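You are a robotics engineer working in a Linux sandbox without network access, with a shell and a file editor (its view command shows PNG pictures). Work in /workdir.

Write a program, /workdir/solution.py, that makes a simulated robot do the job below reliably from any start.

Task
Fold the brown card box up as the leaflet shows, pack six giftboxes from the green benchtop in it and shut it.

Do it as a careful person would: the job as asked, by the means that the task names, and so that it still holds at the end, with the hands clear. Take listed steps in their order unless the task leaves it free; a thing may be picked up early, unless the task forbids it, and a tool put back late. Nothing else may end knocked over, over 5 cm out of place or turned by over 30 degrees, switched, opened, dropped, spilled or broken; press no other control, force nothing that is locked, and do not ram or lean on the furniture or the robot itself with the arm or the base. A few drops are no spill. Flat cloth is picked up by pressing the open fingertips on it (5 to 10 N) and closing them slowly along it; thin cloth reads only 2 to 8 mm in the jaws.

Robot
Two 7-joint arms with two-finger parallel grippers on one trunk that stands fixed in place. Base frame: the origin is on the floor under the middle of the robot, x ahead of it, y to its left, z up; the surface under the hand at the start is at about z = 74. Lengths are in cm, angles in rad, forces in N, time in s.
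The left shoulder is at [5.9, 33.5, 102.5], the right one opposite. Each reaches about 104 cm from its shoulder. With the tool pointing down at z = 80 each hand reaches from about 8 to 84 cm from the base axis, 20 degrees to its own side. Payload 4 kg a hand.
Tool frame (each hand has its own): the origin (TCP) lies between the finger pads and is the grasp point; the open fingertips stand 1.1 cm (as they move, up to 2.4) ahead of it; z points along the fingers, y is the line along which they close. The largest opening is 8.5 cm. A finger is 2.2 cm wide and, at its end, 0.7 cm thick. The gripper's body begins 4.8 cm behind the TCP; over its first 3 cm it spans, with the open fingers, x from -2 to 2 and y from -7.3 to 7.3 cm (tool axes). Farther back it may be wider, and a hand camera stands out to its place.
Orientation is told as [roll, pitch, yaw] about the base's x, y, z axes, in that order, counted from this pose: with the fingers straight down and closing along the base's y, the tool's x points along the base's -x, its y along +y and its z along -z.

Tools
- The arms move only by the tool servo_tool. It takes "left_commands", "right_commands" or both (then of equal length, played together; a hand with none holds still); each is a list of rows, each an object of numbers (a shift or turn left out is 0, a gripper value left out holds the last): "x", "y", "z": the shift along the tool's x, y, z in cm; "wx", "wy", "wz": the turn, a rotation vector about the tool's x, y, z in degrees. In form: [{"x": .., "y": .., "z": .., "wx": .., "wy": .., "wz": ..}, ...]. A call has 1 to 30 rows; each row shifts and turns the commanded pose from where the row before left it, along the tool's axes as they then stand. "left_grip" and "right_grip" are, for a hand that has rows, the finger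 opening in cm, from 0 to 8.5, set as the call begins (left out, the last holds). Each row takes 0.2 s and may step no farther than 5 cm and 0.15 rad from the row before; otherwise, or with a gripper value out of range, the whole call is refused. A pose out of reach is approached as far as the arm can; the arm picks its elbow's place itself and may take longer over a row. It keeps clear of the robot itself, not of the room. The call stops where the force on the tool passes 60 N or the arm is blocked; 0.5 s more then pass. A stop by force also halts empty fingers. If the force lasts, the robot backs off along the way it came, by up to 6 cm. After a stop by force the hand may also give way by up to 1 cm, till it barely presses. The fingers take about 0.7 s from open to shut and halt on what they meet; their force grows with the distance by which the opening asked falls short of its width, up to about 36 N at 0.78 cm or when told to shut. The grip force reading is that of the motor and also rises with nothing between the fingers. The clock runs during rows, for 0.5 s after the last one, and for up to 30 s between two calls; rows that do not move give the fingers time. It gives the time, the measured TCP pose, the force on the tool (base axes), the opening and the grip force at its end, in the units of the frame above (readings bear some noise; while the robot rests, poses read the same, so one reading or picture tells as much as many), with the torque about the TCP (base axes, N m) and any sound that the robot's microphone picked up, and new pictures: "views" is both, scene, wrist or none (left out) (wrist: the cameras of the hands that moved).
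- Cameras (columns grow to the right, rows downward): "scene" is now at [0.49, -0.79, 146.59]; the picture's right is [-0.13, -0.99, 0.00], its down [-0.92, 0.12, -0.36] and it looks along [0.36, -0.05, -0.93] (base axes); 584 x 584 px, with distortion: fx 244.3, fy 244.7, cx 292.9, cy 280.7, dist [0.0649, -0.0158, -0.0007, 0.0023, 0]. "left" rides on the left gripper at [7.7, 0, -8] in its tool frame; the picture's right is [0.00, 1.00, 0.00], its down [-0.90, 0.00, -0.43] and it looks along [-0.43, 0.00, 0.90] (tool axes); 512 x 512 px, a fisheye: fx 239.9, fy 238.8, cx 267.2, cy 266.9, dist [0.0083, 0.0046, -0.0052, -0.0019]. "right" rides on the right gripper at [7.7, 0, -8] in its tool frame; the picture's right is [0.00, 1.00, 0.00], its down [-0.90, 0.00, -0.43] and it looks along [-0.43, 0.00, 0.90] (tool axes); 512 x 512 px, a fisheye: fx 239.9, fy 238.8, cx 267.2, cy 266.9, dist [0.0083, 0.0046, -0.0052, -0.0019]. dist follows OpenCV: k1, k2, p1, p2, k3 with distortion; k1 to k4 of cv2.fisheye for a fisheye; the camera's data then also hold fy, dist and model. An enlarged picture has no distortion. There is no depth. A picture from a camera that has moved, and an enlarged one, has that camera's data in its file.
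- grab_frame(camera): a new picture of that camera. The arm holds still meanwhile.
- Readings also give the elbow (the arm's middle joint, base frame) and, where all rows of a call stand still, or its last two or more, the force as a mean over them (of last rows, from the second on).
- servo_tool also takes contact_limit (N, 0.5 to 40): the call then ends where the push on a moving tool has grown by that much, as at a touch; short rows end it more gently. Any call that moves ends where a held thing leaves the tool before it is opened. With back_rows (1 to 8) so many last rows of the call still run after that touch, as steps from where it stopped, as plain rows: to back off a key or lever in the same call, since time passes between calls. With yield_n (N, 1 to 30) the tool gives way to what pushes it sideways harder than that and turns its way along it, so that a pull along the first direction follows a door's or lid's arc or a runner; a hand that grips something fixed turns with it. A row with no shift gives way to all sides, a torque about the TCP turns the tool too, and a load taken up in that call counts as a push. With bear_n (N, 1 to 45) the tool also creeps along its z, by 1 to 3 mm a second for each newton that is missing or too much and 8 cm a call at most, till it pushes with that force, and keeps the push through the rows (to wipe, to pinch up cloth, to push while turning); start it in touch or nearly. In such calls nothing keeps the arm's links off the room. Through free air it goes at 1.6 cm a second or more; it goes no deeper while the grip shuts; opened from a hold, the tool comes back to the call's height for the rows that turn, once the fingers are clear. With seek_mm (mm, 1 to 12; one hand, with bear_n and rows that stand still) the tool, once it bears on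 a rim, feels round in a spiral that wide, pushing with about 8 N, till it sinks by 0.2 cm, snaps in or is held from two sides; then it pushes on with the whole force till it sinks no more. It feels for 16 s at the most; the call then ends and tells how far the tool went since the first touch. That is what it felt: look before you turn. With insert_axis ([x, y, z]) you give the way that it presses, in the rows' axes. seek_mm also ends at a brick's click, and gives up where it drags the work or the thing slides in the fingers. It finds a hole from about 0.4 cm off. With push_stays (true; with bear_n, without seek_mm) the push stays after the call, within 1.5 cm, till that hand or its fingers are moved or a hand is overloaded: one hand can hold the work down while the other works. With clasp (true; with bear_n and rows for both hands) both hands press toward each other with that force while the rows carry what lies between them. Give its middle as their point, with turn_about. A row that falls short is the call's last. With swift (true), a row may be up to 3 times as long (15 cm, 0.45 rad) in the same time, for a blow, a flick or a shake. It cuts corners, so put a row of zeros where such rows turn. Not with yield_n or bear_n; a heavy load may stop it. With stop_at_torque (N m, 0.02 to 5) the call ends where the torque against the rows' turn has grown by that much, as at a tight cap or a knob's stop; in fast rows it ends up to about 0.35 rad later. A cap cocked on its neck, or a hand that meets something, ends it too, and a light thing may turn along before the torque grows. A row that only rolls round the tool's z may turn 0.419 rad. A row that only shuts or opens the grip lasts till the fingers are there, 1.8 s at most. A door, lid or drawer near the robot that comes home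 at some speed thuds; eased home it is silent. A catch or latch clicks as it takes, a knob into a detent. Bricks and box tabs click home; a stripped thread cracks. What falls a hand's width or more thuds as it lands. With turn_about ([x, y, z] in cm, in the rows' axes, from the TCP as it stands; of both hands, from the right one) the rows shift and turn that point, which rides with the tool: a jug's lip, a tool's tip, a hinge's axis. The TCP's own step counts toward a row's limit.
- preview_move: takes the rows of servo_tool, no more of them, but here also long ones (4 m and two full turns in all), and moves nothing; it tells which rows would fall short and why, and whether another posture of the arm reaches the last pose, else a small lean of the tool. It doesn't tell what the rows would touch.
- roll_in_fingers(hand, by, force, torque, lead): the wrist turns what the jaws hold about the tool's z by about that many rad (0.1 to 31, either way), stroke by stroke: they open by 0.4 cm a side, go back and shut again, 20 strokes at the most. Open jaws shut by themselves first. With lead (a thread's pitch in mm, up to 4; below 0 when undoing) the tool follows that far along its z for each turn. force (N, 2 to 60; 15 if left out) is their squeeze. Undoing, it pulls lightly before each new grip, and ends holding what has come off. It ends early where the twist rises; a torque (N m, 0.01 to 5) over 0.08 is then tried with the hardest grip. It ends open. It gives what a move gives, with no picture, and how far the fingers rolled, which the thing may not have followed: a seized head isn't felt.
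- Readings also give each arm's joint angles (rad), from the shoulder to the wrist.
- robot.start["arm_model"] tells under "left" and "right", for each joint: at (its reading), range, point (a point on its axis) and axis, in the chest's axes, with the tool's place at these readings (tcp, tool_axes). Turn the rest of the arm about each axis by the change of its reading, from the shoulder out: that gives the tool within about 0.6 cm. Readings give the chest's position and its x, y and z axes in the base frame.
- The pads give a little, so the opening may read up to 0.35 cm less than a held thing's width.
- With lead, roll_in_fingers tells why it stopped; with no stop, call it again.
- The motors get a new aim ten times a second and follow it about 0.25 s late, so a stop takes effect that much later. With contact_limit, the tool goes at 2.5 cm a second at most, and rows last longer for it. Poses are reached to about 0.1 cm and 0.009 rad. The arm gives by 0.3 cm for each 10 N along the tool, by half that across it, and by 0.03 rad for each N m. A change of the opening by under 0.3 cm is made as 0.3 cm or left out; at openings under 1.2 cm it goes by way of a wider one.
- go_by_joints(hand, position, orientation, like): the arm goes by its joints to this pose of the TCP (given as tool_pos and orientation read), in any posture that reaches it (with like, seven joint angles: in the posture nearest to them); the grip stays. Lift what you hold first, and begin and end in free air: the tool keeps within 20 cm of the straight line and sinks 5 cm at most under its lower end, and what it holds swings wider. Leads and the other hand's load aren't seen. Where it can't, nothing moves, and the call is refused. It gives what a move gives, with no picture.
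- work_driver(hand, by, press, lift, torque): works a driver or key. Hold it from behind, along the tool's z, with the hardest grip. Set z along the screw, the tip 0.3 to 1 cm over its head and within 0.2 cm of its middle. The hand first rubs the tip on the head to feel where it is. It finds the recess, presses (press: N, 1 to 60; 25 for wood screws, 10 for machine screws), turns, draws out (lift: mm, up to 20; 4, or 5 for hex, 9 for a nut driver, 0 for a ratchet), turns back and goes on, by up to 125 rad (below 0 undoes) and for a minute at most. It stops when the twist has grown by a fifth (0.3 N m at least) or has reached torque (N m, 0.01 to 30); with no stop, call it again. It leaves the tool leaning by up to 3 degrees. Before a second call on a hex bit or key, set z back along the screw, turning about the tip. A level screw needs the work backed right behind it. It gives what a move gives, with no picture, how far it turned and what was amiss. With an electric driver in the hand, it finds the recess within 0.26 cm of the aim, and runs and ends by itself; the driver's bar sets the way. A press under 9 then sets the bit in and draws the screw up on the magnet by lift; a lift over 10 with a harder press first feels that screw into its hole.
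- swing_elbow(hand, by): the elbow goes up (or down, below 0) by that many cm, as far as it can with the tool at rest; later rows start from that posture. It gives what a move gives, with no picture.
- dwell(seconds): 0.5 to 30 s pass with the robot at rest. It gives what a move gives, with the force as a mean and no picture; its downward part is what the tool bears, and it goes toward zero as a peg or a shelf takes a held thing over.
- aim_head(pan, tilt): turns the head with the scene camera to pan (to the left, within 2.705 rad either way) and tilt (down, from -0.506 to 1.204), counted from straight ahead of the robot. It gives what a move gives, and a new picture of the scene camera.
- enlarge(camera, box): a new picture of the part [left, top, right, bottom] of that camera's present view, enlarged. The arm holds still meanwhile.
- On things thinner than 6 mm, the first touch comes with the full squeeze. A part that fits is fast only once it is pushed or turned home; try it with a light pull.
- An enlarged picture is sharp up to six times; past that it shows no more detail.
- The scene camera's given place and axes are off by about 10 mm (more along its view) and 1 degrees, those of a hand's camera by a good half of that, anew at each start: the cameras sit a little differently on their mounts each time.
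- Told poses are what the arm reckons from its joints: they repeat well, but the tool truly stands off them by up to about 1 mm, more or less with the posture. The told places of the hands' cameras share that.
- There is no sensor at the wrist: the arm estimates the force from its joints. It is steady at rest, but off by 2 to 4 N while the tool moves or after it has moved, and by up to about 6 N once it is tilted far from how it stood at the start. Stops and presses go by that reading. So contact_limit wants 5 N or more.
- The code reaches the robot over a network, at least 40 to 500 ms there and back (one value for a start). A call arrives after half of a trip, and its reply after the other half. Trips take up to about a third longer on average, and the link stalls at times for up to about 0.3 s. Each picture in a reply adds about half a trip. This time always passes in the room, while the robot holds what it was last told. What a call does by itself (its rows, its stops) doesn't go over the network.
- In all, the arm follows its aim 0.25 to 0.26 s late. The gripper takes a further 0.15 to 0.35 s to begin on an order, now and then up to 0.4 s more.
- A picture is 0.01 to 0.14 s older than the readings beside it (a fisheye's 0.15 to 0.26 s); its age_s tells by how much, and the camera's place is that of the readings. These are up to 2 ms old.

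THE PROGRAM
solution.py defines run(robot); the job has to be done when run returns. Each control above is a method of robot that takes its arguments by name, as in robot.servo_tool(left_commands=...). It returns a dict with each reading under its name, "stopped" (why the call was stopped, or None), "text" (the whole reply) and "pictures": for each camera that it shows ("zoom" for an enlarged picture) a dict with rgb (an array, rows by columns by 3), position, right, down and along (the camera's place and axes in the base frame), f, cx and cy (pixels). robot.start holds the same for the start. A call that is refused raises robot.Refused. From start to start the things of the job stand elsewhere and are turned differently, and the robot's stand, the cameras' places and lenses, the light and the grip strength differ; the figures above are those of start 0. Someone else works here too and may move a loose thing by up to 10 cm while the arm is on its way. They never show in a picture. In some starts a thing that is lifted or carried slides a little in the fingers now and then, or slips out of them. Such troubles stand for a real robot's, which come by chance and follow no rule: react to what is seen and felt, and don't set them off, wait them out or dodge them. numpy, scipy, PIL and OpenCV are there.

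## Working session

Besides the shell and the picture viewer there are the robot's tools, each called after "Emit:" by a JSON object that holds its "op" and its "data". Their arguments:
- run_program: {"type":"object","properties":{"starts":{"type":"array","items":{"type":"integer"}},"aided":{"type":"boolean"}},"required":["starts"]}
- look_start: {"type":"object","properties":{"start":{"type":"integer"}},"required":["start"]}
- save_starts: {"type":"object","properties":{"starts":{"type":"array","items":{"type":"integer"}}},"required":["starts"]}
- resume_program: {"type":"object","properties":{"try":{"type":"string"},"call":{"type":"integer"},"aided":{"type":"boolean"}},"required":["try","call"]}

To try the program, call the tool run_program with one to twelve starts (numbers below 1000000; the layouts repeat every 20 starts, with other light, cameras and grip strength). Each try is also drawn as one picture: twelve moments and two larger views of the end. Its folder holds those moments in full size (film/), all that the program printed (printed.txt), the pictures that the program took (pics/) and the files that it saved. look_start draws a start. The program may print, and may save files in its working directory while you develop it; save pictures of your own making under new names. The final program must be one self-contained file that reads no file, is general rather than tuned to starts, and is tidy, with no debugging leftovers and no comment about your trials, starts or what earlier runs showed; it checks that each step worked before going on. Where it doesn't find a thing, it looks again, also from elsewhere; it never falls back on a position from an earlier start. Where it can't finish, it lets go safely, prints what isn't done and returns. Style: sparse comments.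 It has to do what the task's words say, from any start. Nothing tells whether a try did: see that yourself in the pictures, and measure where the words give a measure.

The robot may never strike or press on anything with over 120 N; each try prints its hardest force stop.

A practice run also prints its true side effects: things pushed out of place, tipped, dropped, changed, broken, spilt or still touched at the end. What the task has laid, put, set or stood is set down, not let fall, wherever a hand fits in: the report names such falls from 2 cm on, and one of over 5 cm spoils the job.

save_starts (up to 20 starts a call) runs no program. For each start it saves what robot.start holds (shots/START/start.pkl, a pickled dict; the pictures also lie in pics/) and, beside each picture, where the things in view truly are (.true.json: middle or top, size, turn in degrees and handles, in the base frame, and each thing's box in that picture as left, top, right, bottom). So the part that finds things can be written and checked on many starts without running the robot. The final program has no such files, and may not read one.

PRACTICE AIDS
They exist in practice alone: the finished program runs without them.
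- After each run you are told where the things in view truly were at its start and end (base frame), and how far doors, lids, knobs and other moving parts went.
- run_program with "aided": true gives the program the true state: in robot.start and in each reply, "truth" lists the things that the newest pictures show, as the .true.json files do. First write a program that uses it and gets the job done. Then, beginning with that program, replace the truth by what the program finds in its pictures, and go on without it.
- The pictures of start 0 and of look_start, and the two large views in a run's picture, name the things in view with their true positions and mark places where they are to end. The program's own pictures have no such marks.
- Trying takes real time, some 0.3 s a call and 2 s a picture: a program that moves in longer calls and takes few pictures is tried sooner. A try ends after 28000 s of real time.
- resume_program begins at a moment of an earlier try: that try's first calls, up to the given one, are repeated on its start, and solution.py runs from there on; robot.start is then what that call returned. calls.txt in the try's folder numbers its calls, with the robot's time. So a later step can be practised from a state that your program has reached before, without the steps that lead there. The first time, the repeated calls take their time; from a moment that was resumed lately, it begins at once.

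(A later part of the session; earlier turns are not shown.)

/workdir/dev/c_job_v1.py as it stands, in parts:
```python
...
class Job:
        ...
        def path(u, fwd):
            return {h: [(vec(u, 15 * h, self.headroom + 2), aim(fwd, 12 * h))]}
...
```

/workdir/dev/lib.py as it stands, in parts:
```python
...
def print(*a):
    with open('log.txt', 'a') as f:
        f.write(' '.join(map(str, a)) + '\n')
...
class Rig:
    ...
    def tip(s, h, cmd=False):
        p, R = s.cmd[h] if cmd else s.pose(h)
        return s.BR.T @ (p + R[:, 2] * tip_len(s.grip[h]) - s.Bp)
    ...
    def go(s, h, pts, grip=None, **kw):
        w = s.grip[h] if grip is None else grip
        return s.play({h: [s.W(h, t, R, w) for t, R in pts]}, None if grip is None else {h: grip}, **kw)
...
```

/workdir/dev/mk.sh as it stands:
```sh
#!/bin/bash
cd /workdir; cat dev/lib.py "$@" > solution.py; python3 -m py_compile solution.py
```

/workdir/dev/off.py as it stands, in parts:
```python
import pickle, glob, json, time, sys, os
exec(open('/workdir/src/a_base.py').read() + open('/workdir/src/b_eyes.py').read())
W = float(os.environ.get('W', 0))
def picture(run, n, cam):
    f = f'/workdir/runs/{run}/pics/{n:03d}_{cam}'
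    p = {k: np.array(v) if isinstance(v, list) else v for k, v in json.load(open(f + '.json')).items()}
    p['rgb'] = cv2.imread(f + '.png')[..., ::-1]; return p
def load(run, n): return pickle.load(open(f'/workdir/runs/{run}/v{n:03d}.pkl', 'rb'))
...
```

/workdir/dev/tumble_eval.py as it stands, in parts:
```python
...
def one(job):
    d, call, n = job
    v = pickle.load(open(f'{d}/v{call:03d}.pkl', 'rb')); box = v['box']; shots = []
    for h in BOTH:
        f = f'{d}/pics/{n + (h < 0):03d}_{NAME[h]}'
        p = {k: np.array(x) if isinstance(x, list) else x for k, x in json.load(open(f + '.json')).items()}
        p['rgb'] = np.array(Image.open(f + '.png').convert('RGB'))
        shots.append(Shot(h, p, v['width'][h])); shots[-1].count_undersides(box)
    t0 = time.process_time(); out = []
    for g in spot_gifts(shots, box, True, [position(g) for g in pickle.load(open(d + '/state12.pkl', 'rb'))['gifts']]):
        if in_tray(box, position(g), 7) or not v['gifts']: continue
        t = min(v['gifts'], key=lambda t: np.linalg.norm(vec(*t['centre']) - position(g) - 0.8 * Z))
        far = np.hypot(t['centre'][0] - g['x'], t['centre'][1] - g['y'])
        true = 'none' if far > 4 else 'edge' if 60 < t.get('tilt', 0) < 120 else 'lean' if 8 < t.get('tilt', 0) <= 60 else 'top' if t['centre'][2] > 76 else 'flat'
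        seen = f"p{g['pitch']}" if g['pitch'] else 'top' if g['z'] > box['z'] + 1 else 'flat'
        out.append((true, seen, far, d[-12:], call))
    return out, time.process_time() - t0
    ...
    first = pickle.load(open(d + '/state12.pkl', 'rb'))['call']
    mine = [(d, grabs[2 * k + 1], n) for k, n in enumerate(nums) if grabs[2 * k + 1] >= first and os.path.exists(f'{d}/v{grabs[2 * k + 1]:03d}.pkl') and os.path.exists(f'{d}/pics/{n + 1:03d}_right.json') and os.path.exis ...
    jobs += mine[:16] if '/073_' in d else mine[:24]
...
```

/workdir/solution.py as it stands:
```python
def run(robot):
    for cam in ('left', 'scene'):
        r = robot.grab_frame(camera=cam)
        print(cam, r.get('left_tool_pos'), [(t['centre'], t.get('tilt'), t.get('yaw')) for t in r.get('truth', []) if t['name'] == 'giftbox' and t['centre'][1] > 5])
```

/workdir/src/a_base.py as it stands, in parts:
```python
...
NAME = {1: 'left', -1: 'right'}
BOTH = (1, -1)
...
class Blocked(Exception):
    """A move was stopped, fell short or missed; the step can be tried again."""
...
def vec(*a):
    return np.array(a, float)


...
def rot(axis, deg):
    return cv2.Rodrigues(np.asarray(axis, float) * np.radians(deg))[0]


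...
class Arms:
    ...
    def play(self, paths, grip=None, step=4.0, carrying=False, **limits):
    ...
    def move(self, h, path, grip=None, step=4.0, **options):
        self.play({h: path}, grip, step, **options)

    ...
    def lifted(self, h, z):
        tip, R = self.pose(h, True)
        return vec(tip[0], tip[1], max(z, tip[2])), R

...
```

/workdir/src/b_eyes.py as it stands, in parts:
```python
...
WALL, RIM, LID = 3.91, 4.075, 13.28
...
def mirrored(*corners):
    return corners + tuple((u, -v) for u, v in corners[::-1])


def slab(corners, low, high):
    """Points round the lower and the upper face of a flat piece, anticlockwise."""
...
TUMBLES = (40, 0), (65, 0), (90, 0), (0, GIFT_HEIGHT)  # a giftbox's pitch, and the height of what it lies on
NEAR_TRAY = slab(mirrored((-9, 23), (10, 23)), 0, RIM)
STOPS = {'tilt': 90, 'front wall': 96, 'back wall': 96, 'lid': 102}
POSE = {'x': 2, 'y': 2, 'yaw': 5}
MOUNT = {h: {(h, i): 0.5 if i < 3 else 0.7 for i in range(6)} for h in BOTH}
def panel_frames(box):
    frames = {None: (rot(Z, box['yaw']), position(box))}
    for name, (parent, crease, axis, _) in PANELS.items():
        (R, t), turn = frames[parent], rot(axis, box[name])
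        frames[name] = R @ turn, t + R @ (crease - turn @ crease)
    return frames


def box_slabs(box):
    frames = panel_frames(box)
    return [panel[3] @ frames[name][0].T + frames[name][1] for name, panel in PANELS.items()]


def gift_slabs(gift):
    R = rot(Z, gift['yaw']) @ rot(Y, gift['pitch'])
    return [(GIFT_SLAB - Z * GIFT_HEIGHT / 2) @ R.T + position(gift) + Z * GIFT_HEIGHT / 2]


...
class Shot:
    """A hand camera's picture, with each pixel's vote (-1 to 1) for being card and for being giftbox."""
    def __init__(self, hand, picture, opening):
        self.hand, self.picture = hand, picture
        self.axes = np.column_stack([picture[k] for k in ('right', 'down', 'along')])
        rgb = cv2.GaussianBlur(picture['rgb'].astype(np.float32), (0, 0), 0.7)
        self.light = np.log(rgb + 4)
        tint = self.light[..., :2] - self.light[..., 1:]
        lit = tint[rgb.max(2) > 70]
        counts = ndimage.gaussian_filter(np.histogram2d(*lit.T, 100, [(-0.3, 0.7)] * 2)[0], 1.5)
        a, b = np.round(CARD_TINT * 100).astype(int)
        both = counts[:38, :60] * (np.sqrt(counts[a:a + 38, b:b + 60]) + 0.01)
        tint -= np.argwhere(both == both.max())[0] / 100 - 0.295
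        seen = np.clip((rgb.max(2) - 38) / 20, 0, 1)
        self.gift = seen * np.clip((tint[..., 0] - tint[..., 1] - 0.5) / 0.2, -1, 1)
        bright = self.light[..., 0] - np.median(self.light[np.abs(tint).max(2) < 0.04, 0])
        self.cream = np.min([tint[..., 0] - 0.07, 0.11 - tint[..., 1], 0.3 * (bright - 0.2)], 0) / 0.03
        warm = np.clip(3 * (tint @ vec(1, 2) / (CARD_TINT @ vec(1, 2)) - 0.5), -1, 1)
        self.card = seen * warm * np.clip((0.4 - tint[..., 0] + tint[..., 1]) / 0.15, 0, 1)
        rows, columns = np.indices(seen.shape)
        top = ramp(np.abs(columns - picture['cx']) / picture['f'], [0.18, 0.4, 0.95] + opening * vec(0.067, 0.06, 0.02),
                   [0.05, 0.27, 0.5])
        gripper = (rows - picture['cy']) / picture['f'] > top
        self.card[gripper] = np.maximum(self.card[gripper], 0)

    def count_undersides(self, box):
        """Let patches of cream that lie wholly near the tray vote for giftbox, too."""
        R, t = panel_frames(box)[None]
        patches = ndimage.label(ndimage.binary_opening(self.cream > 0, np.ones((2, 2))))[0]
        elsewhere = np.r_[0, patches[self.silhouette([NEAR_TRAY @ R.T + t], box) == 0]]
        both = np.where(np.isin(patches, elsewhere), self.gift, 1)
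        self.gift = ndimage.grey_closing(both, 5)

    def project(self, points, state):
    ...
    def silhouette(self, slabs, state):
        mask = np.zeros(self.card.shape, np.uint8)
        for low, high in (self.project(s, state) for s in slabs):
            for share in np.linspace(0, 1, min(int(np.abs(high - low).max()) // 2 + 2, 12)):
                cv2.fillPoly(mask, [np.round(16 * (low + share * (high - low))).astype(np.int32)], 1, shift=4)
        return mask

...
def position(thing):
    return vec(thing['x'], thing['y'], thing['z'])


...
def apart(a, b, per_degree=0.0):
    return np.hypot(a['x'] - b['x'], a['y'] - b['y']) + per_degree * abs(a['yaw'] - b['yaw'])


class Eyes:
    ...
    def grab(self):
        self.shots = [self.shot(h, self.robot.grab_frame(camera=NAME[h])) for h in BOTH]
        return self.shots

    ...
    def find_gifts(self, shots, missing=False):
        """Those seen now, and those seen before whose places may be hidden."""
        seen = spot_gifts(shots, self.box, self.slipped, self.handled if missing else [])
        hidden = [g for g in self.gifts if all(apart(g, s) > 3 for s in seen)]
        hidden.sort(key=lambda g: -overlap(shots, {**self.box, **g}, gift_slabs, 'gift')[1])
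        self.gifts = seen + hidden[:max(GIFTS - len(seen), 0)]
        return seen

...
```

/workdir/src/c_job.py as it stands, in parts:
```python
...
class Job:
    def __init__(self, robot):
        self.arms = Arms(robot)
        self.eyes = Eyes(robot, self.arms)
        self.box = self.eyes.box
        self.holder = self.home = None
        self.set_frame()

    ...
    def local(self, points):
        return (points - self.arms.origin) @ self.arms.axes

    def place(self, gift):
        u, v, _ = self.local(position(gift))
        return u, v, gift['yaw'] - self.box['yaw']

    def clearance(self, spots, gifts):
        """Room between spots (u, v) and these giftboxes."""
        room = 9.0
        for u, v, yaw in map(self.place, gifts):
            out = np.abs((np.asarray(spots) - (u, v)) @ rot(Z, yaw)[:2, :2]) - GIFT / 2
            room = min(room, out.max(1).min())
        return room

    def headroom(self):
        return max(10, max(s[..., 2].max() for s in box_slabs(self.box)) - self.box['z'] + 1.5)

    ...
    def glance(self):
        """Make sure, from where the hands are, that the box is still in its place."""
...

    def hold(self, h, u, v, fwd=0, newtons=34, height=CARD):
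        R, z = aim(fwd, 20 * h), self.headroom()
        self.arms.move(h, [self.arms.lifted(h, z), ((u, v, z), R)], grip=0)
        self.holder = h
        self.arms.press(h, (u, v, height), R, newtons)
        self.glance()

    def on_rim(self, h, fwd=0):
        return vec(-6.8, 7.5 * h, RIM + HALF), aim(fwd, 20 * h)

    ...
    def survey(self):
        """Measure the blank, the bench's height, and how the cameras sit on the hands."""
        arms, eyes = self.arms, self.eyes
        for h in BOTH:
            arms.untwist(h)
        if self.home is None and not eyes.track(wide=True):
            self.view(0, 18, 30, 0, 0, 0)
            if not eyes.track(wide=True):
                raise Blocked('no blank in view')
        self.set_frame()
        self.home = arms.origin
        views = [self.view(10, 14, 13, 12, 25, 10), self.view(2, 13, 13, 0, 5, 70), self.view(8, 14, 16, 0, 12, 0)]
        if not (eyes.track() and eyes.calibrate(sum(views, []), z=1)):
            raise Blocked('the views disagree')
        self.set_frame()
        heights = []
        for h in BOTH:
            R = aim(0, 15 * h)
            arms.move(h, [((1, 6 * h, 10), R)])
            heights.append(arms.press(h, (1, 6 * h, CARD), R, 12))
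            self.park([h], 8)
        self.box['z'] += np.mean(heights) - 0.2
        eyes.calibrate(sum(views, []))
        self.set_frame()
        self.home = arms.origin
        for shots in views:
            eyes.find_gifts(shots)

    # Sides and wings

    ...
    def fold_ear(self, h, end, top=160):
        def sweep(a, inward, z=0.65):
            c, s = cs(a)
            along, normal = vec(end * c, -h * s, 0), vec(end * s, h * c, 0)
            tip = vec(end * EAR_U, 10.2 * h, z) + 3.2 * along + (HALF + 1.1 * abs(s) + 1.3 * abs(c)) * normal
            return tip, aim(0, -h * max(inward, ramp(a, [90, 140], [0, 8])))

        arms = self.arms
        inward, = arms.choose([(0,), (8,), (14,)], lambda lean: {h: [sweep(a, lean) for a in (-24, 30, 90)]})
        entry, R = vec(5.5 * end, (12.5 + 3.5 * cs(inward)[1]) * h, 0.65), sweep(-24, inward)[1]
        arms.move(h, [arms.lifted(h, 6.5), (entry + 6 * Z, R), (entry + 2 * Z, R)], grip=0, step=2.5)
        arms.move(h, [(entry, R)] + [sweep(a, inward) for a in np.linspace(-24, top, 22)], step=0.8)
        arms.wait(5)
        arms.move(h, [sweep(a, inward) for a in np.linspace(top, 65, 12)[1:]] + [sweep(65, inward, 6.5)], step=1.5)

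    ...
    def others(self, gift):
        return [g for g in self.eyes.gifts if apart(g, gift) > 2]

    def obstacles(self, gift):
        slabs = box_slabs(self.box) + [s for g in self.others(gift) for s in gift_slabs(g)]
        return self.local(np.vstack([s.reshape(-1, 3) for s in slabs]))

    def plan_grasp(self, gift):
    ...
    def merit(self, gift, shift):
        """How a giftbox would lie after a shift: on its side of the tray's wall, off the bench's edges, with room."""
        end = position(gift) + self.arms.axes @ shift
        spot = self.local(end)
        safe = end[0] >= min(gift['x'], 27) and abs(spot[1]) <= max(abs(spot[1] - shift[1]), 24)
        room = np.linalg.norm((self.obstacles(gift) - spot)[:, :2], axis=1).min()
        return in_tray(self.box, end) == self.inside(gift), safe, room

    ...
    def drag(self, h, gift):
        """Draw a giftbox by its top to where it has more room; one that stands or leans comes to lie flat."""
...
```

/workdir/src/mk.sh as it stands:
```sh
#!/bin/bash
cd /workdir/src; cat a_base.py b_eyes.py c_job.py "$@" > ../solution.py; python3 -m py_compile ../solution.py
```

Emit:
{"op": "resume_program", "data": {"try": "runs/082_start312", "call": 78, "aided": true}}

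```text
start 312: the program ran to its end; ended at 180 s after 2 calls; force stops 0; side effects: order box is still touched; picture: runs/083_start312/film.png
truly, at the start (base frame, cm): brown card box middle [50.3, 2.7, 74.1], turned -105.0 degrees; giftbox middle [45.8, 27.0, 74.8], turned -107.0 degrees; brown card box inside top [50.5, 2.7, 74.3], turned -105.0 degrees; giftbox middle [56.3, -20.8, 74.8], turned -85.0 degrees; giftbox middle [54.1, 21.9, 74.8], turned -96.0 degrees; giftbox middle [47.2, -25.0, 74.8], turned -77.0 degrees; giftbox middle [67.4, 23.9, 74.8], turned -66.0 degrees; giftbox middle [38.9, -20.4, 74.8], turned -58.0 degrees; brown card box right back ear middle [55.9, -11.3, 74.1], turned to 0.0 degrees (shut 90.0, open 0.0); brown card box right side middle [47.2, -9.0, 74.1], turned to 0.0 degrees (shut 90.0, open 0.0); green earring card middle [51.9, -43.4, 77.5], turned -90.0 degrees; brown card box left front ear middle [44.6, 16.8, 74.1], turned to 0.0 degrees (shut 90.0, open 0.0); yellow earring card middle [57.7, -43.4, 77.5], turned -90.0 degrees; brown card box right lid wing middle [64.8, -12.8, 74.1], turned to 0.0 degrees (shut 90.0, open 0.0); brown card box right front ear middle [38.2, -6.5, 74.1], turned to 0.0 degrees (shut 90.0, open 0.0); brown card box left side middle [53.5, 14.4, 74.1], turned to 0.0 degrees (shut 90.0, open 0.0)
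truly, at the end (base frame, cm): brown card box middle [49.8, 2.9, 74.1], turned -105.0 degrees; giftbox middle [45.8, 27.0, 74.8], turned -107.0 degrees; brown card box inside top [50.0, 2.8, 74.3], turned -105.0 degrees; giftbox middle [56.3, -20.8, 74.8], turned -85.0 degrees; giftbox middle [48.2, 18.1, 74.8], turned -101.0 degrees; giftbox middle [47.2, -25.0, 74.8], turned -77.0 degrees; giftbox middle [67.4, 23.9, 74.8], turned -66.0 degrees; giftbox middle [38.9, -20.4, 74.8], turned -58.0 degrees; brown card box left front ear middle [43.9, 16.0, 76.0], turned to -14.1 degrees (shut 90.0, open 0.0); brown card box right side middle [47.1, -6.9, 76.1], turned to 89.0 degrees (shut 90.0, open 0.0); brown card box left side middle [52.6, 13.0, 76.1], turned to 80.5 degrees (shut 90.0, open 0.0); brown card box back wall middle [58.6, 0.5, 74.2], turned to 0.0 degrees (shut 90.0, open 0.0); brown card box front wall middle [41.0, 5.3, 74.2], turned to 0.0 degrees (shut 90.0, open 0.0); brown card box right back ear middle [55.4, -10.1, 76.1], turned to -22.7 degrees (shut 90.0, open 0.0); brown card box right front ear middle [38.1, -5.5, 76.1], turned to -22.8 degrees (shut 90.0, open 0.0); brown card box wall top middle [38.8, 5.9, 74.2], turned to -0.0 degrees (shut 90.0, open 0.0)
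truly, parts that move: brown card box right back ear turns from 90 (shut) to 0 (open) degrees: 0 at the start, -45.7 to 0 on the way, -22.7 at the end; brown card box right side turns from 90 (shut) to 0 (open) degrees: 0 at the start, 0 to 150.6 on the way, 89 at the end; brown card box left front ear turns from 90 (shut) to 0 (open) degrees: 0 at the start, -30 to 0 on the way, -14.1 at the end; brown card box right lid wing turns from 90 (shut) to 0 (open) degrees: 0 at the start, 0 to 0 on the way, 0 at the end; brown card box right front ear turns from 90 (shut) to 0 (open) degrees: 0 at the start, -45.7 to 0 on the way, -22.8 at the end; brown card box left side turns from 90 (shut) to 0 (open) degrees: 0 at the start, 0 to 146.8 on the way, 80.5 at the end; brown card box left back ear turns from 90 (shut) to 0 (open) degrees: 0 at the start, -29.9 to 151.3 on the way, 88.2 at the end; brown card box left lid wing turns from 90 (shut) to 0 (open) degrees: 0 at the start, 0 to 0 on the way, 0 at the end
left None [([45.8, 27.0, 74.8], 0, -107.0), ([48.2, 18.1, 74.8], 0, -101.0), ([67.4, 23.9, 74.8], 0, -66.0)]
scene None [([45.8, 27.0, 74.8], 0, -107.0), ([48.2, 18.1, 74.8], 0, -101.0), ([67.4, 23.9, 74.8], 0, -66.0)]
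```

```bash
cd /workdir && cp dev/final_v4.py solution.py && cat > dev/moved.py <<'EOF'
import sys, glob, os, pickle
import numpy as np
ns = {}
exec(''.join(open(f'/workdir/src/{f}').read() for f in ('a_base.py', 'b_eyes.py', 'c_job.py')), ns)
globals().update(ns)
n = 0; lows = []
for d in sorted(sum((glob.glob(f'/workdir/runs/{r}_start*') for r in sys.argv[1:]), [])):
    if not os.path.exists(d + '/state12.pkl') or not os.path.exists(d + '/state1.pkl'): continue
    n += 1
    calls = [pickle.load(open(f'{d}/state{i}.pkl', 'rb'))['call'] for i in range(13)]
    known, out, low, pb = [], [], 99, None
    for f in sorted(glob.glob(d + '/v???.pkl')):
        c = int(f[-7:-4])
        if c > calls[12]: break
        v = pickle.load(open(f, 'rb')); box = v['box']
        if c < 5: continue
        step = np.searchsorted(calls, c) - 1
        if apart(box, v['before']) > 2.5 and step > 0 and step not in (5, 7, 10): out.append(f'BOX s{step} {apart(box, v["before"]):.0f}')
        for t in v['gifts']:
            p = vec(*t['centre']); loc = (p - position(box)) @ rot(Z, box['yaw'])
            a = np.radians(t['yaw'] - box['yaw']); low = min(low, abs(loc[1]) - 2.1 * (abs(np.cos(a)) + abs(np.sin(a))))
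            if not known or min(np.linalg.norm(p - k) for k in known) > 0.8:
                if len(known) >= 6: out.append(f's{step}c{c} ({loc[0]:.0f},{loc[1]:.1f}) t{t.get("tilt")}')
                known.append(p)
    lows.append(low)
    if out or low < 14.5: print(d[-14:], f'{low:.1f}', *out)
print(n, np.round(np.sort(lows), 1))
EOF
python3 dev/moved.py 06? 07? 08? 2>&1 | tail -70
```

```text
uns/062_start3 14.0 s2c64 (2,-26.1) t0
ns/062_start38 9.6
ns/062_start39 14.5
s/073_start108 15.6 s3c84 (-5,27.4) t0
s/073_start115 14.4
s/073_start117 13.2
s/073_start118 9.8
ns/079_start16 16.4 s4c106 (-8,-25.2) t0
ns/079_start17 13.0
ns/079_start19 14.0
ns/081_start18 9.3
uns/081_start3 13.8
32 [ 9.3  9.6  9.8 13.  13.2 13.8 14.  14.  14.4 14.5 14.5 14.6 14.8 14.8
 14.9 15.2 15.3 15.5 15.6 15.6 15.9 15.9 16.1 16.4 16.4 16.5 16.5 16.6
 16.7 17.  17.1 17.2]
```

```bash
cd /workdir && cat src/res_clean.py; cat > dev/cream.py <<'EOF'
import sys, glob, os, json
import numpy as np
from PIL import Image
ns = {}
exec(''.join(open(f'/workdir/src/{f}').read() for f in ('a_base.py', 'b_eyes.py', 'c_job.py')), ns)
globals().update(ns)
d = sys.argv[1]; tiles = []
for name in sys.argv[2:]:
    f = f'{d}/pics/{name}'
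    p = {k: np.array(x) if isinstance(x, list) else x for k, x in json.load(open(f + '.json')).items()}
    p['rgb'] = np.array(Image.open(f + '.png').convert('RGB'))
    s = Shot(1 if 'left' in name else -1, p, 0)
    o = p['rgb'].copy(); o[ndimage.binary_opening(s.cream > 0, np.ones((2, 2)))] = (0, 0, 255); o[s.gift > 0] = (255, 0, 255)
    tiles.append(np.vstack([p['rgb'], o]))
Image.fromarray(np.hstack(tiles)).save('/tmp/s.png')
EOF
python3 dev/cream.py runs/082_start312 400_left 409_left 412_left 415_left
```

```text
# usage: res_clean.py RUNDIR PIC x y yaw -> x_res.py for resuming the packing of a clean-build try after left picture PIC
import sys, glob, os, json, pickle, types
import numpy as np
from PIL import Image
ns = {}
exec(''.join(open(f'/workdir/src/{f}').read() for f in ('a_base.py', 'b_eyes.py', 'c_job.py')), ns)
globals().update(ns)
d, pic = '/workdir/runs/' + sys.argv[1], int(sys.argv[2])
def shot(n, h, opening):
    f = f'{d}/pics/{n + (h < 0 and n > 0):03d}_{NAME[h]}'
    p = {k: np.array(v) if isinstance(v, list) else v for k, v in json.load(open(f + '.json')).items()}
    p['rgb'] = np.array(Image.open(f + '.png').convert('RGB'))
    return Shot(h, p, opening)
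nums = [int(os.path.basename(f)[:3]) for f in sorted(glob.glob(d + '/pics/*_left.png'))][1:]
grabs = [int(l.split()[0]) for l in open(d + '/calls.txt') if 'grab_frame' in l]
call = grabs[2 * nums.index(pic) + 1]
box = dict.fromkeys(['yaw', *PANELS, *MOUNT[1], *MOUNT[-1]], 0.0)
box.update(zip(('x', 'y', 'yaw'), map(float, sys.argv[3:6])), z=74.0)
views = [shot(n, h, 0) for n in nums[:3] for h in BOTH]
for _ in range(2):
    box = fit(views, box, box_slabs, {**POSE, **MOUNT[1], **MOUNT[-1]})
home = position(box)
box.update({n: 90.0 for n in PANELS if n != 'tilt'}, **{'back wall': 38.0, 'lid': 0.0, 'lid flap': 68.0})
box = locate([shot(pic, h, 4.8) for h in BOTH], box, ['back wall'], 12, range(-30, 31, 5))
print({k: round(float(box[k]), 2) for k in ('x', 'y', 'yaw', 'back wall')})
st = dict(box=box, gifts=[], job=dict(holder=None, home=home), true={}, call=call, arms={})
pickle.dump(st, open(d + '/state12.pkl', 'wb'))
open('/workdir/src/x_res.py', 'w').write(f'\nSTEPS = [12, 13]\nRESUME = {pickle.dumps(st)!r}\n')
print('resume at call', call)
```

View /tmp/s.png

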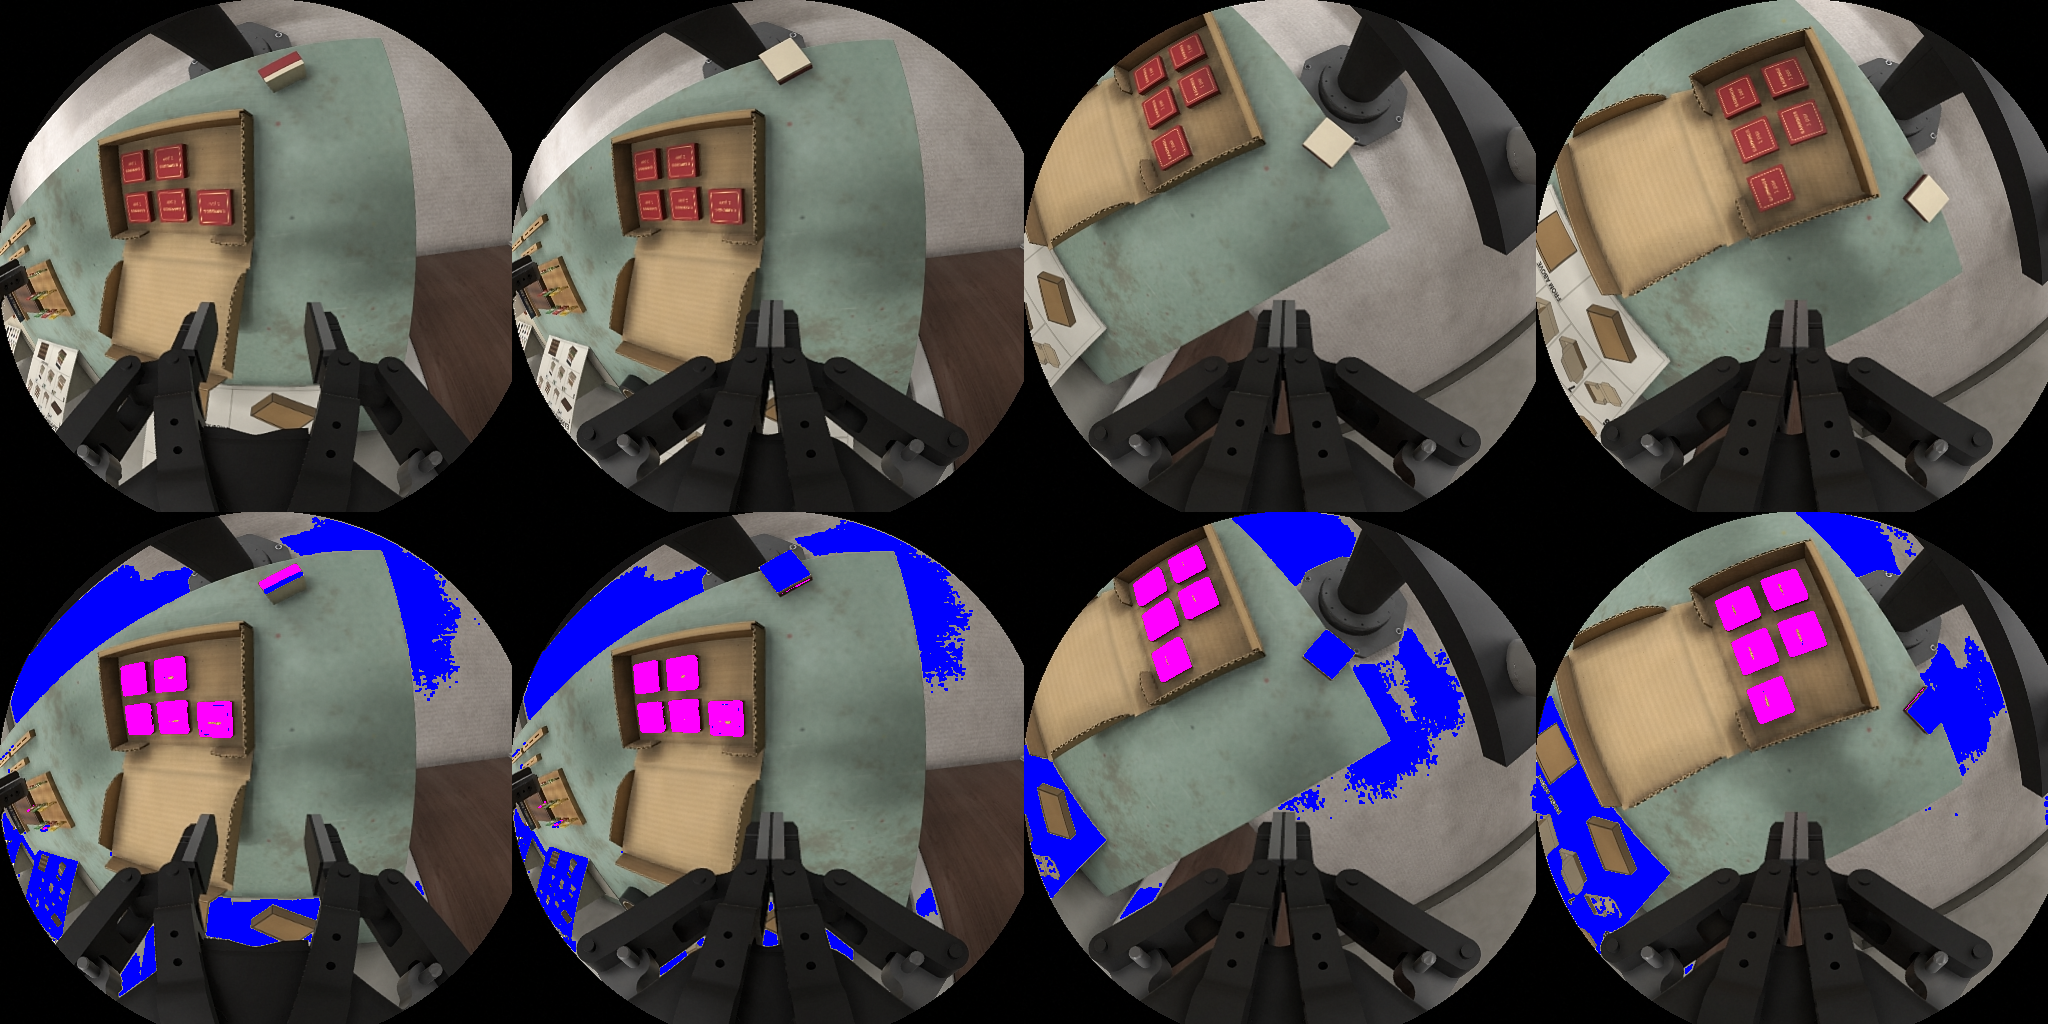

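```bash
cd /workdir && cat > dev/cream2.py <<'EOF'
import sys, glob, os, json, pickle
import numpy as np
from PIL import Image
ns = {}
src = ''.join(open(f'/workdir/src/{f}').read() for f in ('a_base.py', 'b_eyes.py', 'c_job.py')).replace("        seen = np.clip((rgb.max(2)", "        self.tint = tint\n        seen = np.clip((rgb.max(2)")
exec(src, ns); globals().update(ns)
def load(f, h, w=0):
    p = {k: np.array(x) if isinstance(x, list) else x for k, x in json.load(open(f + '.json')).items()}
    p['rgb'] = np.array(Image.open(f + '.png').convert('RGB'))
    return Shot(h, p, w)
def show(s, m, tag):
    if m.sum() > 30: print(tag, int(m.sum()), 'rg', np.round(np.percentile(s.tint[m][:, 0], [10, 50, 90]), 3), 'gb', np.round(np.percentile(s.tint[m][:, 1], [10, 50, 90]), 3), 'rgb', np.median(s.picture['rgb'][m], 0))
s = load('runs/082_start312/pics/412_left', 1); m = np.zeros((512, 512), bool); m[130:155, 293:317] = 1; show(s, m, 'gift312')
m[:] = 0; m[130:200, 390:430] = 1; show(s, m, 'floor312')
m[:] = 0; m[250:350, 20:60] = 1; show(s, m & (s.cream > 0), 'leaflet312')
for d in sorted(glob.glob('runs/0[67]?_start*') + glob.glob('runs/08?_start*')):
    done = 0
    if not os.path.exists(d + '/calls.txt') or not glob.glob(d + '/v???.pkl'): continue
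    nums = sorted(int(os.path.basename(f).split('_')[0]) for f in glob.glob(d + '/pics/*_left.png'))[1:]
    grabs = [int(l.split()[0]) for l in open(d + '/calls.txt') if 'grab_frame' in l]
    for k, n in enumerate(nums):
        if 2 * k + 1 >= len(grabs) or done >= 2 or not os.path.exists(f'{d}/v{grabs[2 * k + 1]:03d}.pkl'): continue
        v = pickle.load(open(f'{d}/v{grabs[2 * k + 1]:03d}.pkl', 'rb'))
        for t in v['gifts']:
            if t.get('tilt', 0) > 170:
                for h in BOTH:
                    try: s = load(f'{d}/pics/{n + (h < 0):03d}_{NAME[h]}', h)
                    except OSError: continue
                    g = dict(x=t['centre'][0], y=t['centre'][1], z=t['centre'][2] - 0.8, yaw=t['yaw'], pitch=0)
                    show(s, (s.silhouette(gift_slabs(g), v['box']) > 0) & (s.cream > 0), d[-12:] + f' {n}')
                done += 1
print('floors')
for d in sorted(glob.glob('runs/082_start*') + glob.glob('runs/076_start*')):
    s = load(d + '/pics/000_left', 1); m = np.zeros((512, 512), bool); m[:150] = 1
    show(s, m & (s.cream > 0), d[-8:])
EOF
python3 dev/cream2.py
```

```text
gift312 600 rg [0.165 0.167 0.169] gb [0.04  0.043 0.047] rgb [217. 204. 177.]
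floor312 2800 rg [0.146 0.151 0.16 ] gb [-0.055 -0.049 -0.04 ] rgb [155. 148. 141.]
leaflet312 1887 rg [0.13  0.133 0.139] gb [-0.03  -0.025 -0.016] rgb [183. 178. 165.]
floors
start210 766 rg [0.162 0.8   0.978] gb [-0.072 -0.014  0.094] rgb [136.   63.5  54.5]
start211 12501 rg [0.131 0.138 0.143] gb [-0.06  -0.056 -0.051] rgb [218. 215. 213.]
start212 19532 rg [0.131 0.142 0.147] gb [-0.074 -0.068 -0.061] rgb [180. 170. 164.]
start213 3926 rg [0.147 0.152 0.176] gb [-0.046 -0.042  0.053] rgb [177. 165. 154.]
start214 4179 rg [0.086 0.119 0.126] gb [-0.089 -0.083 -0.073] rgb [242. 234. 233.]
start215 10498 rg [0.092 0.127 0.134] gb [-0.096 -0.076 -0.068] rgb [208. 189. 170.]
start216 12566 rg [0.15  0.159 0.174] gb [-0.056 -0.047 -0.037] rgb [134. 139. 144.]
start217 3523 rg [0.142 0.149 0.917] gb [-0.072 -0.044  0.051] rgb [178. 169. 162.]
start218 13208 rg [0.131 0.145 0.156] gb [-0.074 -0.056 -0.045] rgb [202. 189. 176.]
start219 1888 rg [0.098 0.157 0.165] gb [-0.097 -0.047 -0.01 ] rgb [173. 165. 145.]
start310 1186 rg [0.155 0.784 0.947] gb [-0.097 -0.023  0.089] rgb [172.  84.  73.]
start311 8218 rg [0.126 0.137 0.149] gb [-0.069 -0.06  -0.048] rgb [226. 212. 193.]
start312 10919 rg [0.137 0.144 0.149] gb [-0.065 -0.059 -0.051] rgb [188. 181. 175.]
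start313 17246 rg [0.142 0.149 0.157] gb [-0.064 -0.055 -0.045] rgb [112. 115. 114.]
start314 8478 rg [0.127 0.137 0.145] gb [-0.072 -0.063 -0.054] rgb [170. 156. 144.]
start315 10611 rg [0.102 0.147 0.164] gb [-0.06  -0.035 -0.02 ] rgb [233. 221. 206.]
start316 19942 rg [0.143 0.148 0.157] gb [-0.067 -0.057 -0.044] rgb [166. 154. 139.]
start317 7474 rg [0.14  0.153 0.708] gb [-0.053 -0.036 -0.018] rgb [140. 130. 123.]
start318 11111 rg [0.13  0.146 0.157] gb [-0.079 -0.061 -0.05 ] rgb [226. 207. 192.]
start319 1896 rg [0.131 0.627 0.902] gb [-0.055 -0.017  0.087] rgb [158. 108.  87.]
```

```bash
cd /workdir && cp src/b_eyes.py dev/b_eyes_v4.py && cp src/c_job.py dev/c_job_final_v4.py && python3 - <<'EOF'
p='src/b_eyes.py'; s=open(p).read()
def rep(a, b):
    global s
    assert s.count(a) == 1, a
    s = s.replace(a, b)
rep('''NEAR_TRAY = slab(mirrored((-9, 23), (10, 23)), 0, RIM)
''','''NEAR_TRAY = slab(mirrored((-9, 23), (10, 23)), 0, RIM)
ROUND_TRAY = slab(mirrored((-22, 28), (20, 28)), 0, RIM)
''')
rep('''        self.cream = np.min([tint[..., 0] - 0.07, 0.11 - tint[..., 1], 0.3 * (bright - 0.2)], 0) / 0.03
''','''        self.pale = (tint[..., 0] > 0.07) & (tint[..., 1] < 0.11) & (bright > 0.2)
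        self.cream = self.pale & (tint[..., 1] > 0.005)
''')
rep('''        """Let patches of cream that lie wholly near the tray vote for giftbox, too."""
        R, t = panel_frames(box)[None]
        patches = ndimage.label(ndimage.binary_opening(self.cream > 0, np.ones((2, 2))))[0]
        elsewhere = np.r_[0, patches[self.silhouette([NEAR_TRAY @ R.T + t], box) == 0]]
        both = np.where(np.isin(patches, elsewhere), self.gift, 1)
        self.gift = ndimage.grey_closing(both, 5)
''','''        """Let pale patches that lie wholly near the tray vote for giftbox, too; farther off, only those of cream."""
        R, t = panel_frames(box)[None]
        for colour, zone in ((self.pale, NEAR_TRAY), (self.cream, ROUND_TRAY)):
            patches = ndimage.label(ndimage.binary_opening(colour, np.ones((2, 2))))[0]
            elsewhere = np.r_[0, patches[self.silhouette([zone @ R.T + t], box) == 0]]
            self.gift[~np.isin(patches, elsewhere)] = 1
        self.gift = ndimage.grey_closing(self.gift, 5)
''')
open(p,'w').write(s)
p='src/c_job.py'; s=open(p).read()
rep("self.holder = self.home = None","self.holder = self.home = self.bench = None")
rep('''    def headroom(self):''','''    def outlines(self, gifts):
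        slabs = box_slabs(self.box) + [s for gift in gifts for s in gift_slabs(gift)]
        return np.vstack([s.reshape(-1, 3) for s in slabs])

    def headroom(self):''')
rep('''    def hold(self, h, u, v,''','''    def make_room(self, shots, tips):
        """Draw away a giftbox that has come to lie where fingertips are about to go."""
        for gift in self.eyes.find_gifts(shots):
            if self.clearance([tip[:2] for tip in tips], [gift]) < 0.8:
                self.drag(1 if self.place(gift)[1] > 0 else -1, gift)
                raise Blocked('a giftbox was in the way')

    def hold(self, h, u, v,''')
rep('''        for shots in views:
            eyes.find_gifts(shots)
''','''        for shots in views:
            eyes.find_gifts(shots)
        self.bench = cv2.convexHull(self.outlines(eyes.gifts)[:, :2].astype(np.float32))  # it reaches at least this far
''')
rep('''        arms.move(h, [arms.lifted(h, 6.5), (entry + 6 * Z, R), (entry + 2 * Z, R)], grip=0, step=2.5)
''','''        arms.move(h, [arms.lifted(h, 6.5)] + [(entry + 6 * Z, R)] * 3, grip=0, step=2.5)
        self.make_room(self.eyes.grab(), [entry] + [sweep(a, inward)[0] for a in (-24, 0, 24)])
        arms.move(h, [(entry + 2 * Z, R)], step=2.5)
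''')
rep('''        self.glance()
        self.arms.play(near, step=1, contact_limit=15)
''','''        self.glance()
        self.make_room(self.eyes.shots, [on[h][0][0] + 1.8 * h * Y for h in BOTH])
        self.arms.play(near, step=1, contact_limit=15)
''')
rep('''        slabs = box_slabs(self.box) + [s for g in self.others(gift) for s in gift_slabs(g)]
        return self.local(np.vstack([s.reshape(-1, 3) for s in slabs]))
''','''        return self.local(self.outlines(self.others(gift)))
''')
rep('''        spot = self.local(end)
        safe = end[0] >= min(gift['x'], 27) and abs(spot[1]) <= max(abs(spot[1] - shift[1]), 24)
        room = np.linalg.norm((self.obstacles(gift) - spot)[:, :2], axis=1).min()
''','''        before, after = (cv2.pointPolygonTest(self.bench, p[:2].tolist(), True) for p in (position(gift), end))
        safe = end[0] >= min(gift['x'], 27) and after >= min(before, 0)
        room = np.linalg.norm((self.obstacles(gift) - self.local(end))[:, :2], axis=1).min()
''')
open(p,'w').write(s)
EOF
src/mk.sh && sed -n 1,226p src/a_base.py
```

```text
"""Fold a roll-end mailer box, pack six giftboxes in it and shut it.

Poses are fingertip poses in the box's frame: u toward the lid, v to the left, z up from the bench (cm, degrees).
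A hand, and the side of the box next to it, is named by its sign: +1 left, -1 right.
"""
from contextlib import suppress
from functools import partial
from itertools import product

import cv2
import numpy as np
from scipy import ndimage
from scipy.spatial.transform import Rotation

X, Y, Z = np.eye(3)
DOWN = np.diag([-1.0, 1.0, -1.0])
NAME = {1: 'left', -1: 'right'}
BOTH = (1, -1)
POSTURE = [-0.2, 0.45, -0.65, 1.45, 0.3, 1.35, 2.6]  # the elbow out, and the wrist free to turn the hand inward
ramp = np.interp


class Blocked(Exception):
    """A move was stopped, fell short or missed; the step can be tried again."""


class GiveUp(Exception):
    """A step could not be done."""


def vec(*a):
    return np.array(a, float)


def cs(deg):
    return np.cos(np.radians(deg)), np.sin(np.radians(deg))


def rot(axis, deg):
    return cv2.Rodrigues(np.asarray(axis, float) * np.radians(deg))[0]


def rotvec(R):
    return Rotation.from_matrix(R).as_rotvec()


def aim(fwd=0, side=0, yaw=0):
    """Tool pointing down, its body leaning toward the robot by fwd and to the left by side."""
    return rot(X, -side) @ rot(Y, -fwd) @ rot(Z, yaw) @ DOWN


def padded(path, count):
    return path + path[-1:] * (count - len(path))


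def tip_length(opening):
    return np.sqrt(5.75 ** 2 - (opening / 2 - 0.57) ** 2) - 3.3


def stand_off(normal, R):
    """How far the shut fingertips, with the ledge behind them, reach toward a face with this normal."""
    x, y, z = normal @ R
    return 1.1 * abs(x) + max(0.6 * abs(y), 1.3 * abs(y) + 0.7 * z)


def hand_room(tip, R, opening, points):
    """Room between points and the fingers, their links, the wrist and the camera; below 0 where they meet."""
    local = (points - tip) @ R
    local[:, 1] = np.abs(local[:, 1])
    parts = (((-1.1, -1, -4.3), (1.1, opening / 2 + 1.3, 0)), ((-2.2, -9, -10), (2.2, 6.3, -4.3)),
             ((-4.7, -9, -30), (4.7, 4.7, -10)), ((0, -9, -14), (10.5, 3.5, -7.5)))
    return min(np.maximum(low - local, local - high).max(1).min() for low, high in parts)


class Arms:
    """Turns fingertip paths in the box's frame into servo rows."""

    def __init__(self, robot):
        self.robot, self.reply = robot, robot.start
        self.command = {h: self.tool(h) for h in BOTH}
        self.grip = {h: float(np.clip(self.width(h), 0, 8.5)) for h in BOTH}
        self.shoulder = {h: vec(*robot.start['chest position']) + robot.start['arm_model'][NAME[h]]['point'][1]
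                         for h in BOTH}
        self.origin, self.axes, self.heard = vec(0, 0, 0), np.eye(3), ''

    def tool(self, h):
        turn = Rotation.from_euler('xyz', self.reply[NAME[h] + '_orientation']).as_matrix()
        return vec(*self.reply[NAME[h] + '_tool_pos']), turn @ DOWN

    def resync(self, hands):
        self.command.update({h: self.tool(h) for h in hands})

    def width(self, h):
        return self.reply[NAME[h] + '_width']

    def force(self, h):
        return vec(*self.reply[NAME[h] + '_force']) @ self.axes

    def to_base(self, tip, R, opening=0):
        R = self.axes @ R
        return self.origin + self.axes @ np.asarray(tip, float) - R[:, 2] * tip_length(opening), R

    def from_base(self, p, R, opening=0):
        return (p + R[:, 2] * tip_length(opening) - self.origin) @ self.axes, self.axes.T @ R

    def pose(self, h, commanded=False):
        return self.from_base(*(self.command[h] if commanded else self.tool(h)), self.grip[h])

    def margin(self, h, tip, R):
        """Room, in cm, that a pose leaves to the arm's reach, its wrist's bend and the mast."""
        p, R = self.to_base(tip, R)
        wrist = p - 31 * R[:, 2] - self.shoulder[h]
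        far = np.linalg.norm(wrist)
        out = wrist / far
        up = Z - out * out[2]
        up /= np.linalg.norm(up)
        along = np.clip((42.1 ** 2 - 31.4 ** 2 + far ** 2) / (2 * far), -42, 42)
        elbows = [along * out + np.sqrt(42.1 ** 2 - along ** 2) * rot(out, a) @ up for a in (-28, 0, 28)]
        bend = min(np.arccos(np.clip((wrist - e) @ R[:, 2] / 31.4, -1, 1)) for e in elbows)
        mast = min(np.hypot(*(p - 31 * R[:, 2])[:2]), np.hypot(*(p - 15 * R[:, 2])[:2]) - 3)
        return min(far - 24.3, 72.5 - far, (2.04 - bend) * 25, mast - 10)

    def leeway(self, paths):
        return min(self.margin(h, *pose) for h, path in paths.items() for pose in path)

    def rank(self, options, paths):
        """The options whose paths leave enough room, then the others by the room that they leave."""
        return sorted(options, key=lambda option: -min(4, self.leeway(paths(*option))))

    def in_reach(self, paths):
        count = max(map(len, paths.values()))
        poses = {h: [self.to_base(*pose) for pose in padded(path, count)] for h, path in paths.items()}
        try:
            return 'fall short' not in self.robot.preview_move(**self.commands(poses))['text']
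        except self.robot.Refused:
            return False

    def choose(self, options, paths):
        options = self.rank(options, paths)
        return next((option for option in options[:10] if self.in_reach(paths(*option))), options[0])

    def commands(self, poses):
        call = {}
        for h, path in poses.items():
            changes = [np.r_[(q - p) @ R, np.degrees(rotvec(R.T @ Q))] for (p, R), (q, Q) in zip([self.command[h]] + path, path)]
            call[NAME[h] + '_commands'] = [dict(zip(('x', 'y', 'z', 'wx', 'wy', 'wz'), c.tolist())) for c in changes]
        return call

    def rows(self, h, path, step):
        poses, (p, R) = [], self.command[h]
        for tip, turn in path:
            q, Q = self.to_base(tip, turn, self.grip[h])
            w = rotvec(R.T @ Q)
            n = int(np.ceil(max(np.linalg.norm(q - p) / step, np.linalg.norm(w) / 0.14, 0.5)))
            poses += [(p + (q - p) * k / n, R @ rot(w, np.degrees(k / n))) for k in range(1, n + 1)]
            p, R = q, Q
        return poses

    def play(self, paths, grip=None, step=4.0, carrying=False, **limits):
        if grip is not None:
            self.grip.update({h: float(grip) for h in paths})
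        poses = {h: self.rows(h, path, step) for h, path in paths.items()}
        count, first = max(map(len, poses.values())), 0
        poses = {h: padded(p, count) for h, p in poses.items()}
        while first < count:
            part = {h: p[first:first + 30] for h, p in poses.items()}
            grips = {NAME[h] + '_grip': float(grip) for h in part if grip is not None and first == 0}
            self.reply = self.robot.servo_tool(**self.commands(part), **grips, **limits)
            self.command.update({h: p[-1] for h, p in part.items()})
            self.heard += str(self.reply.get('heard', ''))
            if 'left the tool' in (self.reply['stopped'] or '') and not carrying:
                # Card sliding out from between the fingers is no reason to stop, nor to ease the other hand's press.
                gaps = sum(np.linalg.norm([q - self.tool(h)[0] for q, _ in part[h]], axis=1) for h in part)
                rest = {h: [self.from_base(*pose, self.grip[h]) for pose in poses[h][first + int(gaps.argmin()):]]
                        if h in poses else [self.pose(h, True)] for h in BOTH}
                self.resync(BOTH)
                return self.play(rest, None, step, **limits)
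            self.check(poses)
            first += 30

    def check(self, hands):
        def short(h):
            (p, R), (q, Q) = self.command[h], self.tool(h)
            return (np.linalg.norm(p - q) > 0.8 + 0.1 * np.linalg.norm(self.force(h))
                    or np.linalg.norm(rotvec(R.T @ Q)) > 0.12)

        if self.reply['stopped'] or any(map(short, hands)):
            self.resync(BOTH if self.reply['stopped'] else hands)
            raise Blocked(self.reply['stopped'] or 'a hand fell short')

    def move(self, h, path, grip=None, step=4.0, **options):
        self.play({h: path}, grip, step, **options)

    def wait(self, seconds):
        self.reply = self.robot.dwell(seconds=seconds)

    def untwist(self, h):
        """A wrist that is flipped or wound up drives the elbow inward; change the posture, well above the bench."""
        if min(self.reply[NAME[h] + '_joint angles'][5:]) < 0:
            high = self.shoulder[h] + vec(32, -8 * h, 3)
            tip, R = self.from_base(high, aim(0, 0, 30 * h), self.grip[h])
            self.move(h, [self.lifted(h, tip[2] - 8), (tip, R)])
            with suppress(self.robot.Refused):
                self.reply = self.robot.go_by_joints(hand=NAME[h], position=high.tolist(),
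                                                     orientation=[0, 0, np.radians(30 * h)], like=POSTURE)
            self.check([h])

    def lifted(self, h, z):
        tip, R = self.pose(h, True)
        return vec(tip[0], tip[1], max(z, tip[2])), R

    def press(self, h, spot, R, newtons, sideways=0.04):
        """Set the shut fingertips on a spot and press, without dragging it."""
        tip = vec(*spot) + Z * stand_off(Z, R)
        self.move(h, [(tip + 4 * Z, R)] + [(tip + 0.7 * Z, R)] * 2, grip=0, step=2.5)
        zero = self.force(h)
        tip = tip - 0.55 * Z
        for last in (False, False, True):
            self.move(h, [(tip, R)] * 2, step=0.3)
            felt = self.force(h) - zero
            if not last:
                gain = sideways * np.clip(newtons / max(felt[2], 5), 1, 2.5)
                tip = tip + vec(gain * felt[0], gain * felt[1], -0.036 * (newtons - felt[2]))
        if felt[2] < 0.5 * newtons:
            raise Blocked('found nothing to press on')
        return self.pose(h)[0][2] - stand_off(Z, R)
```

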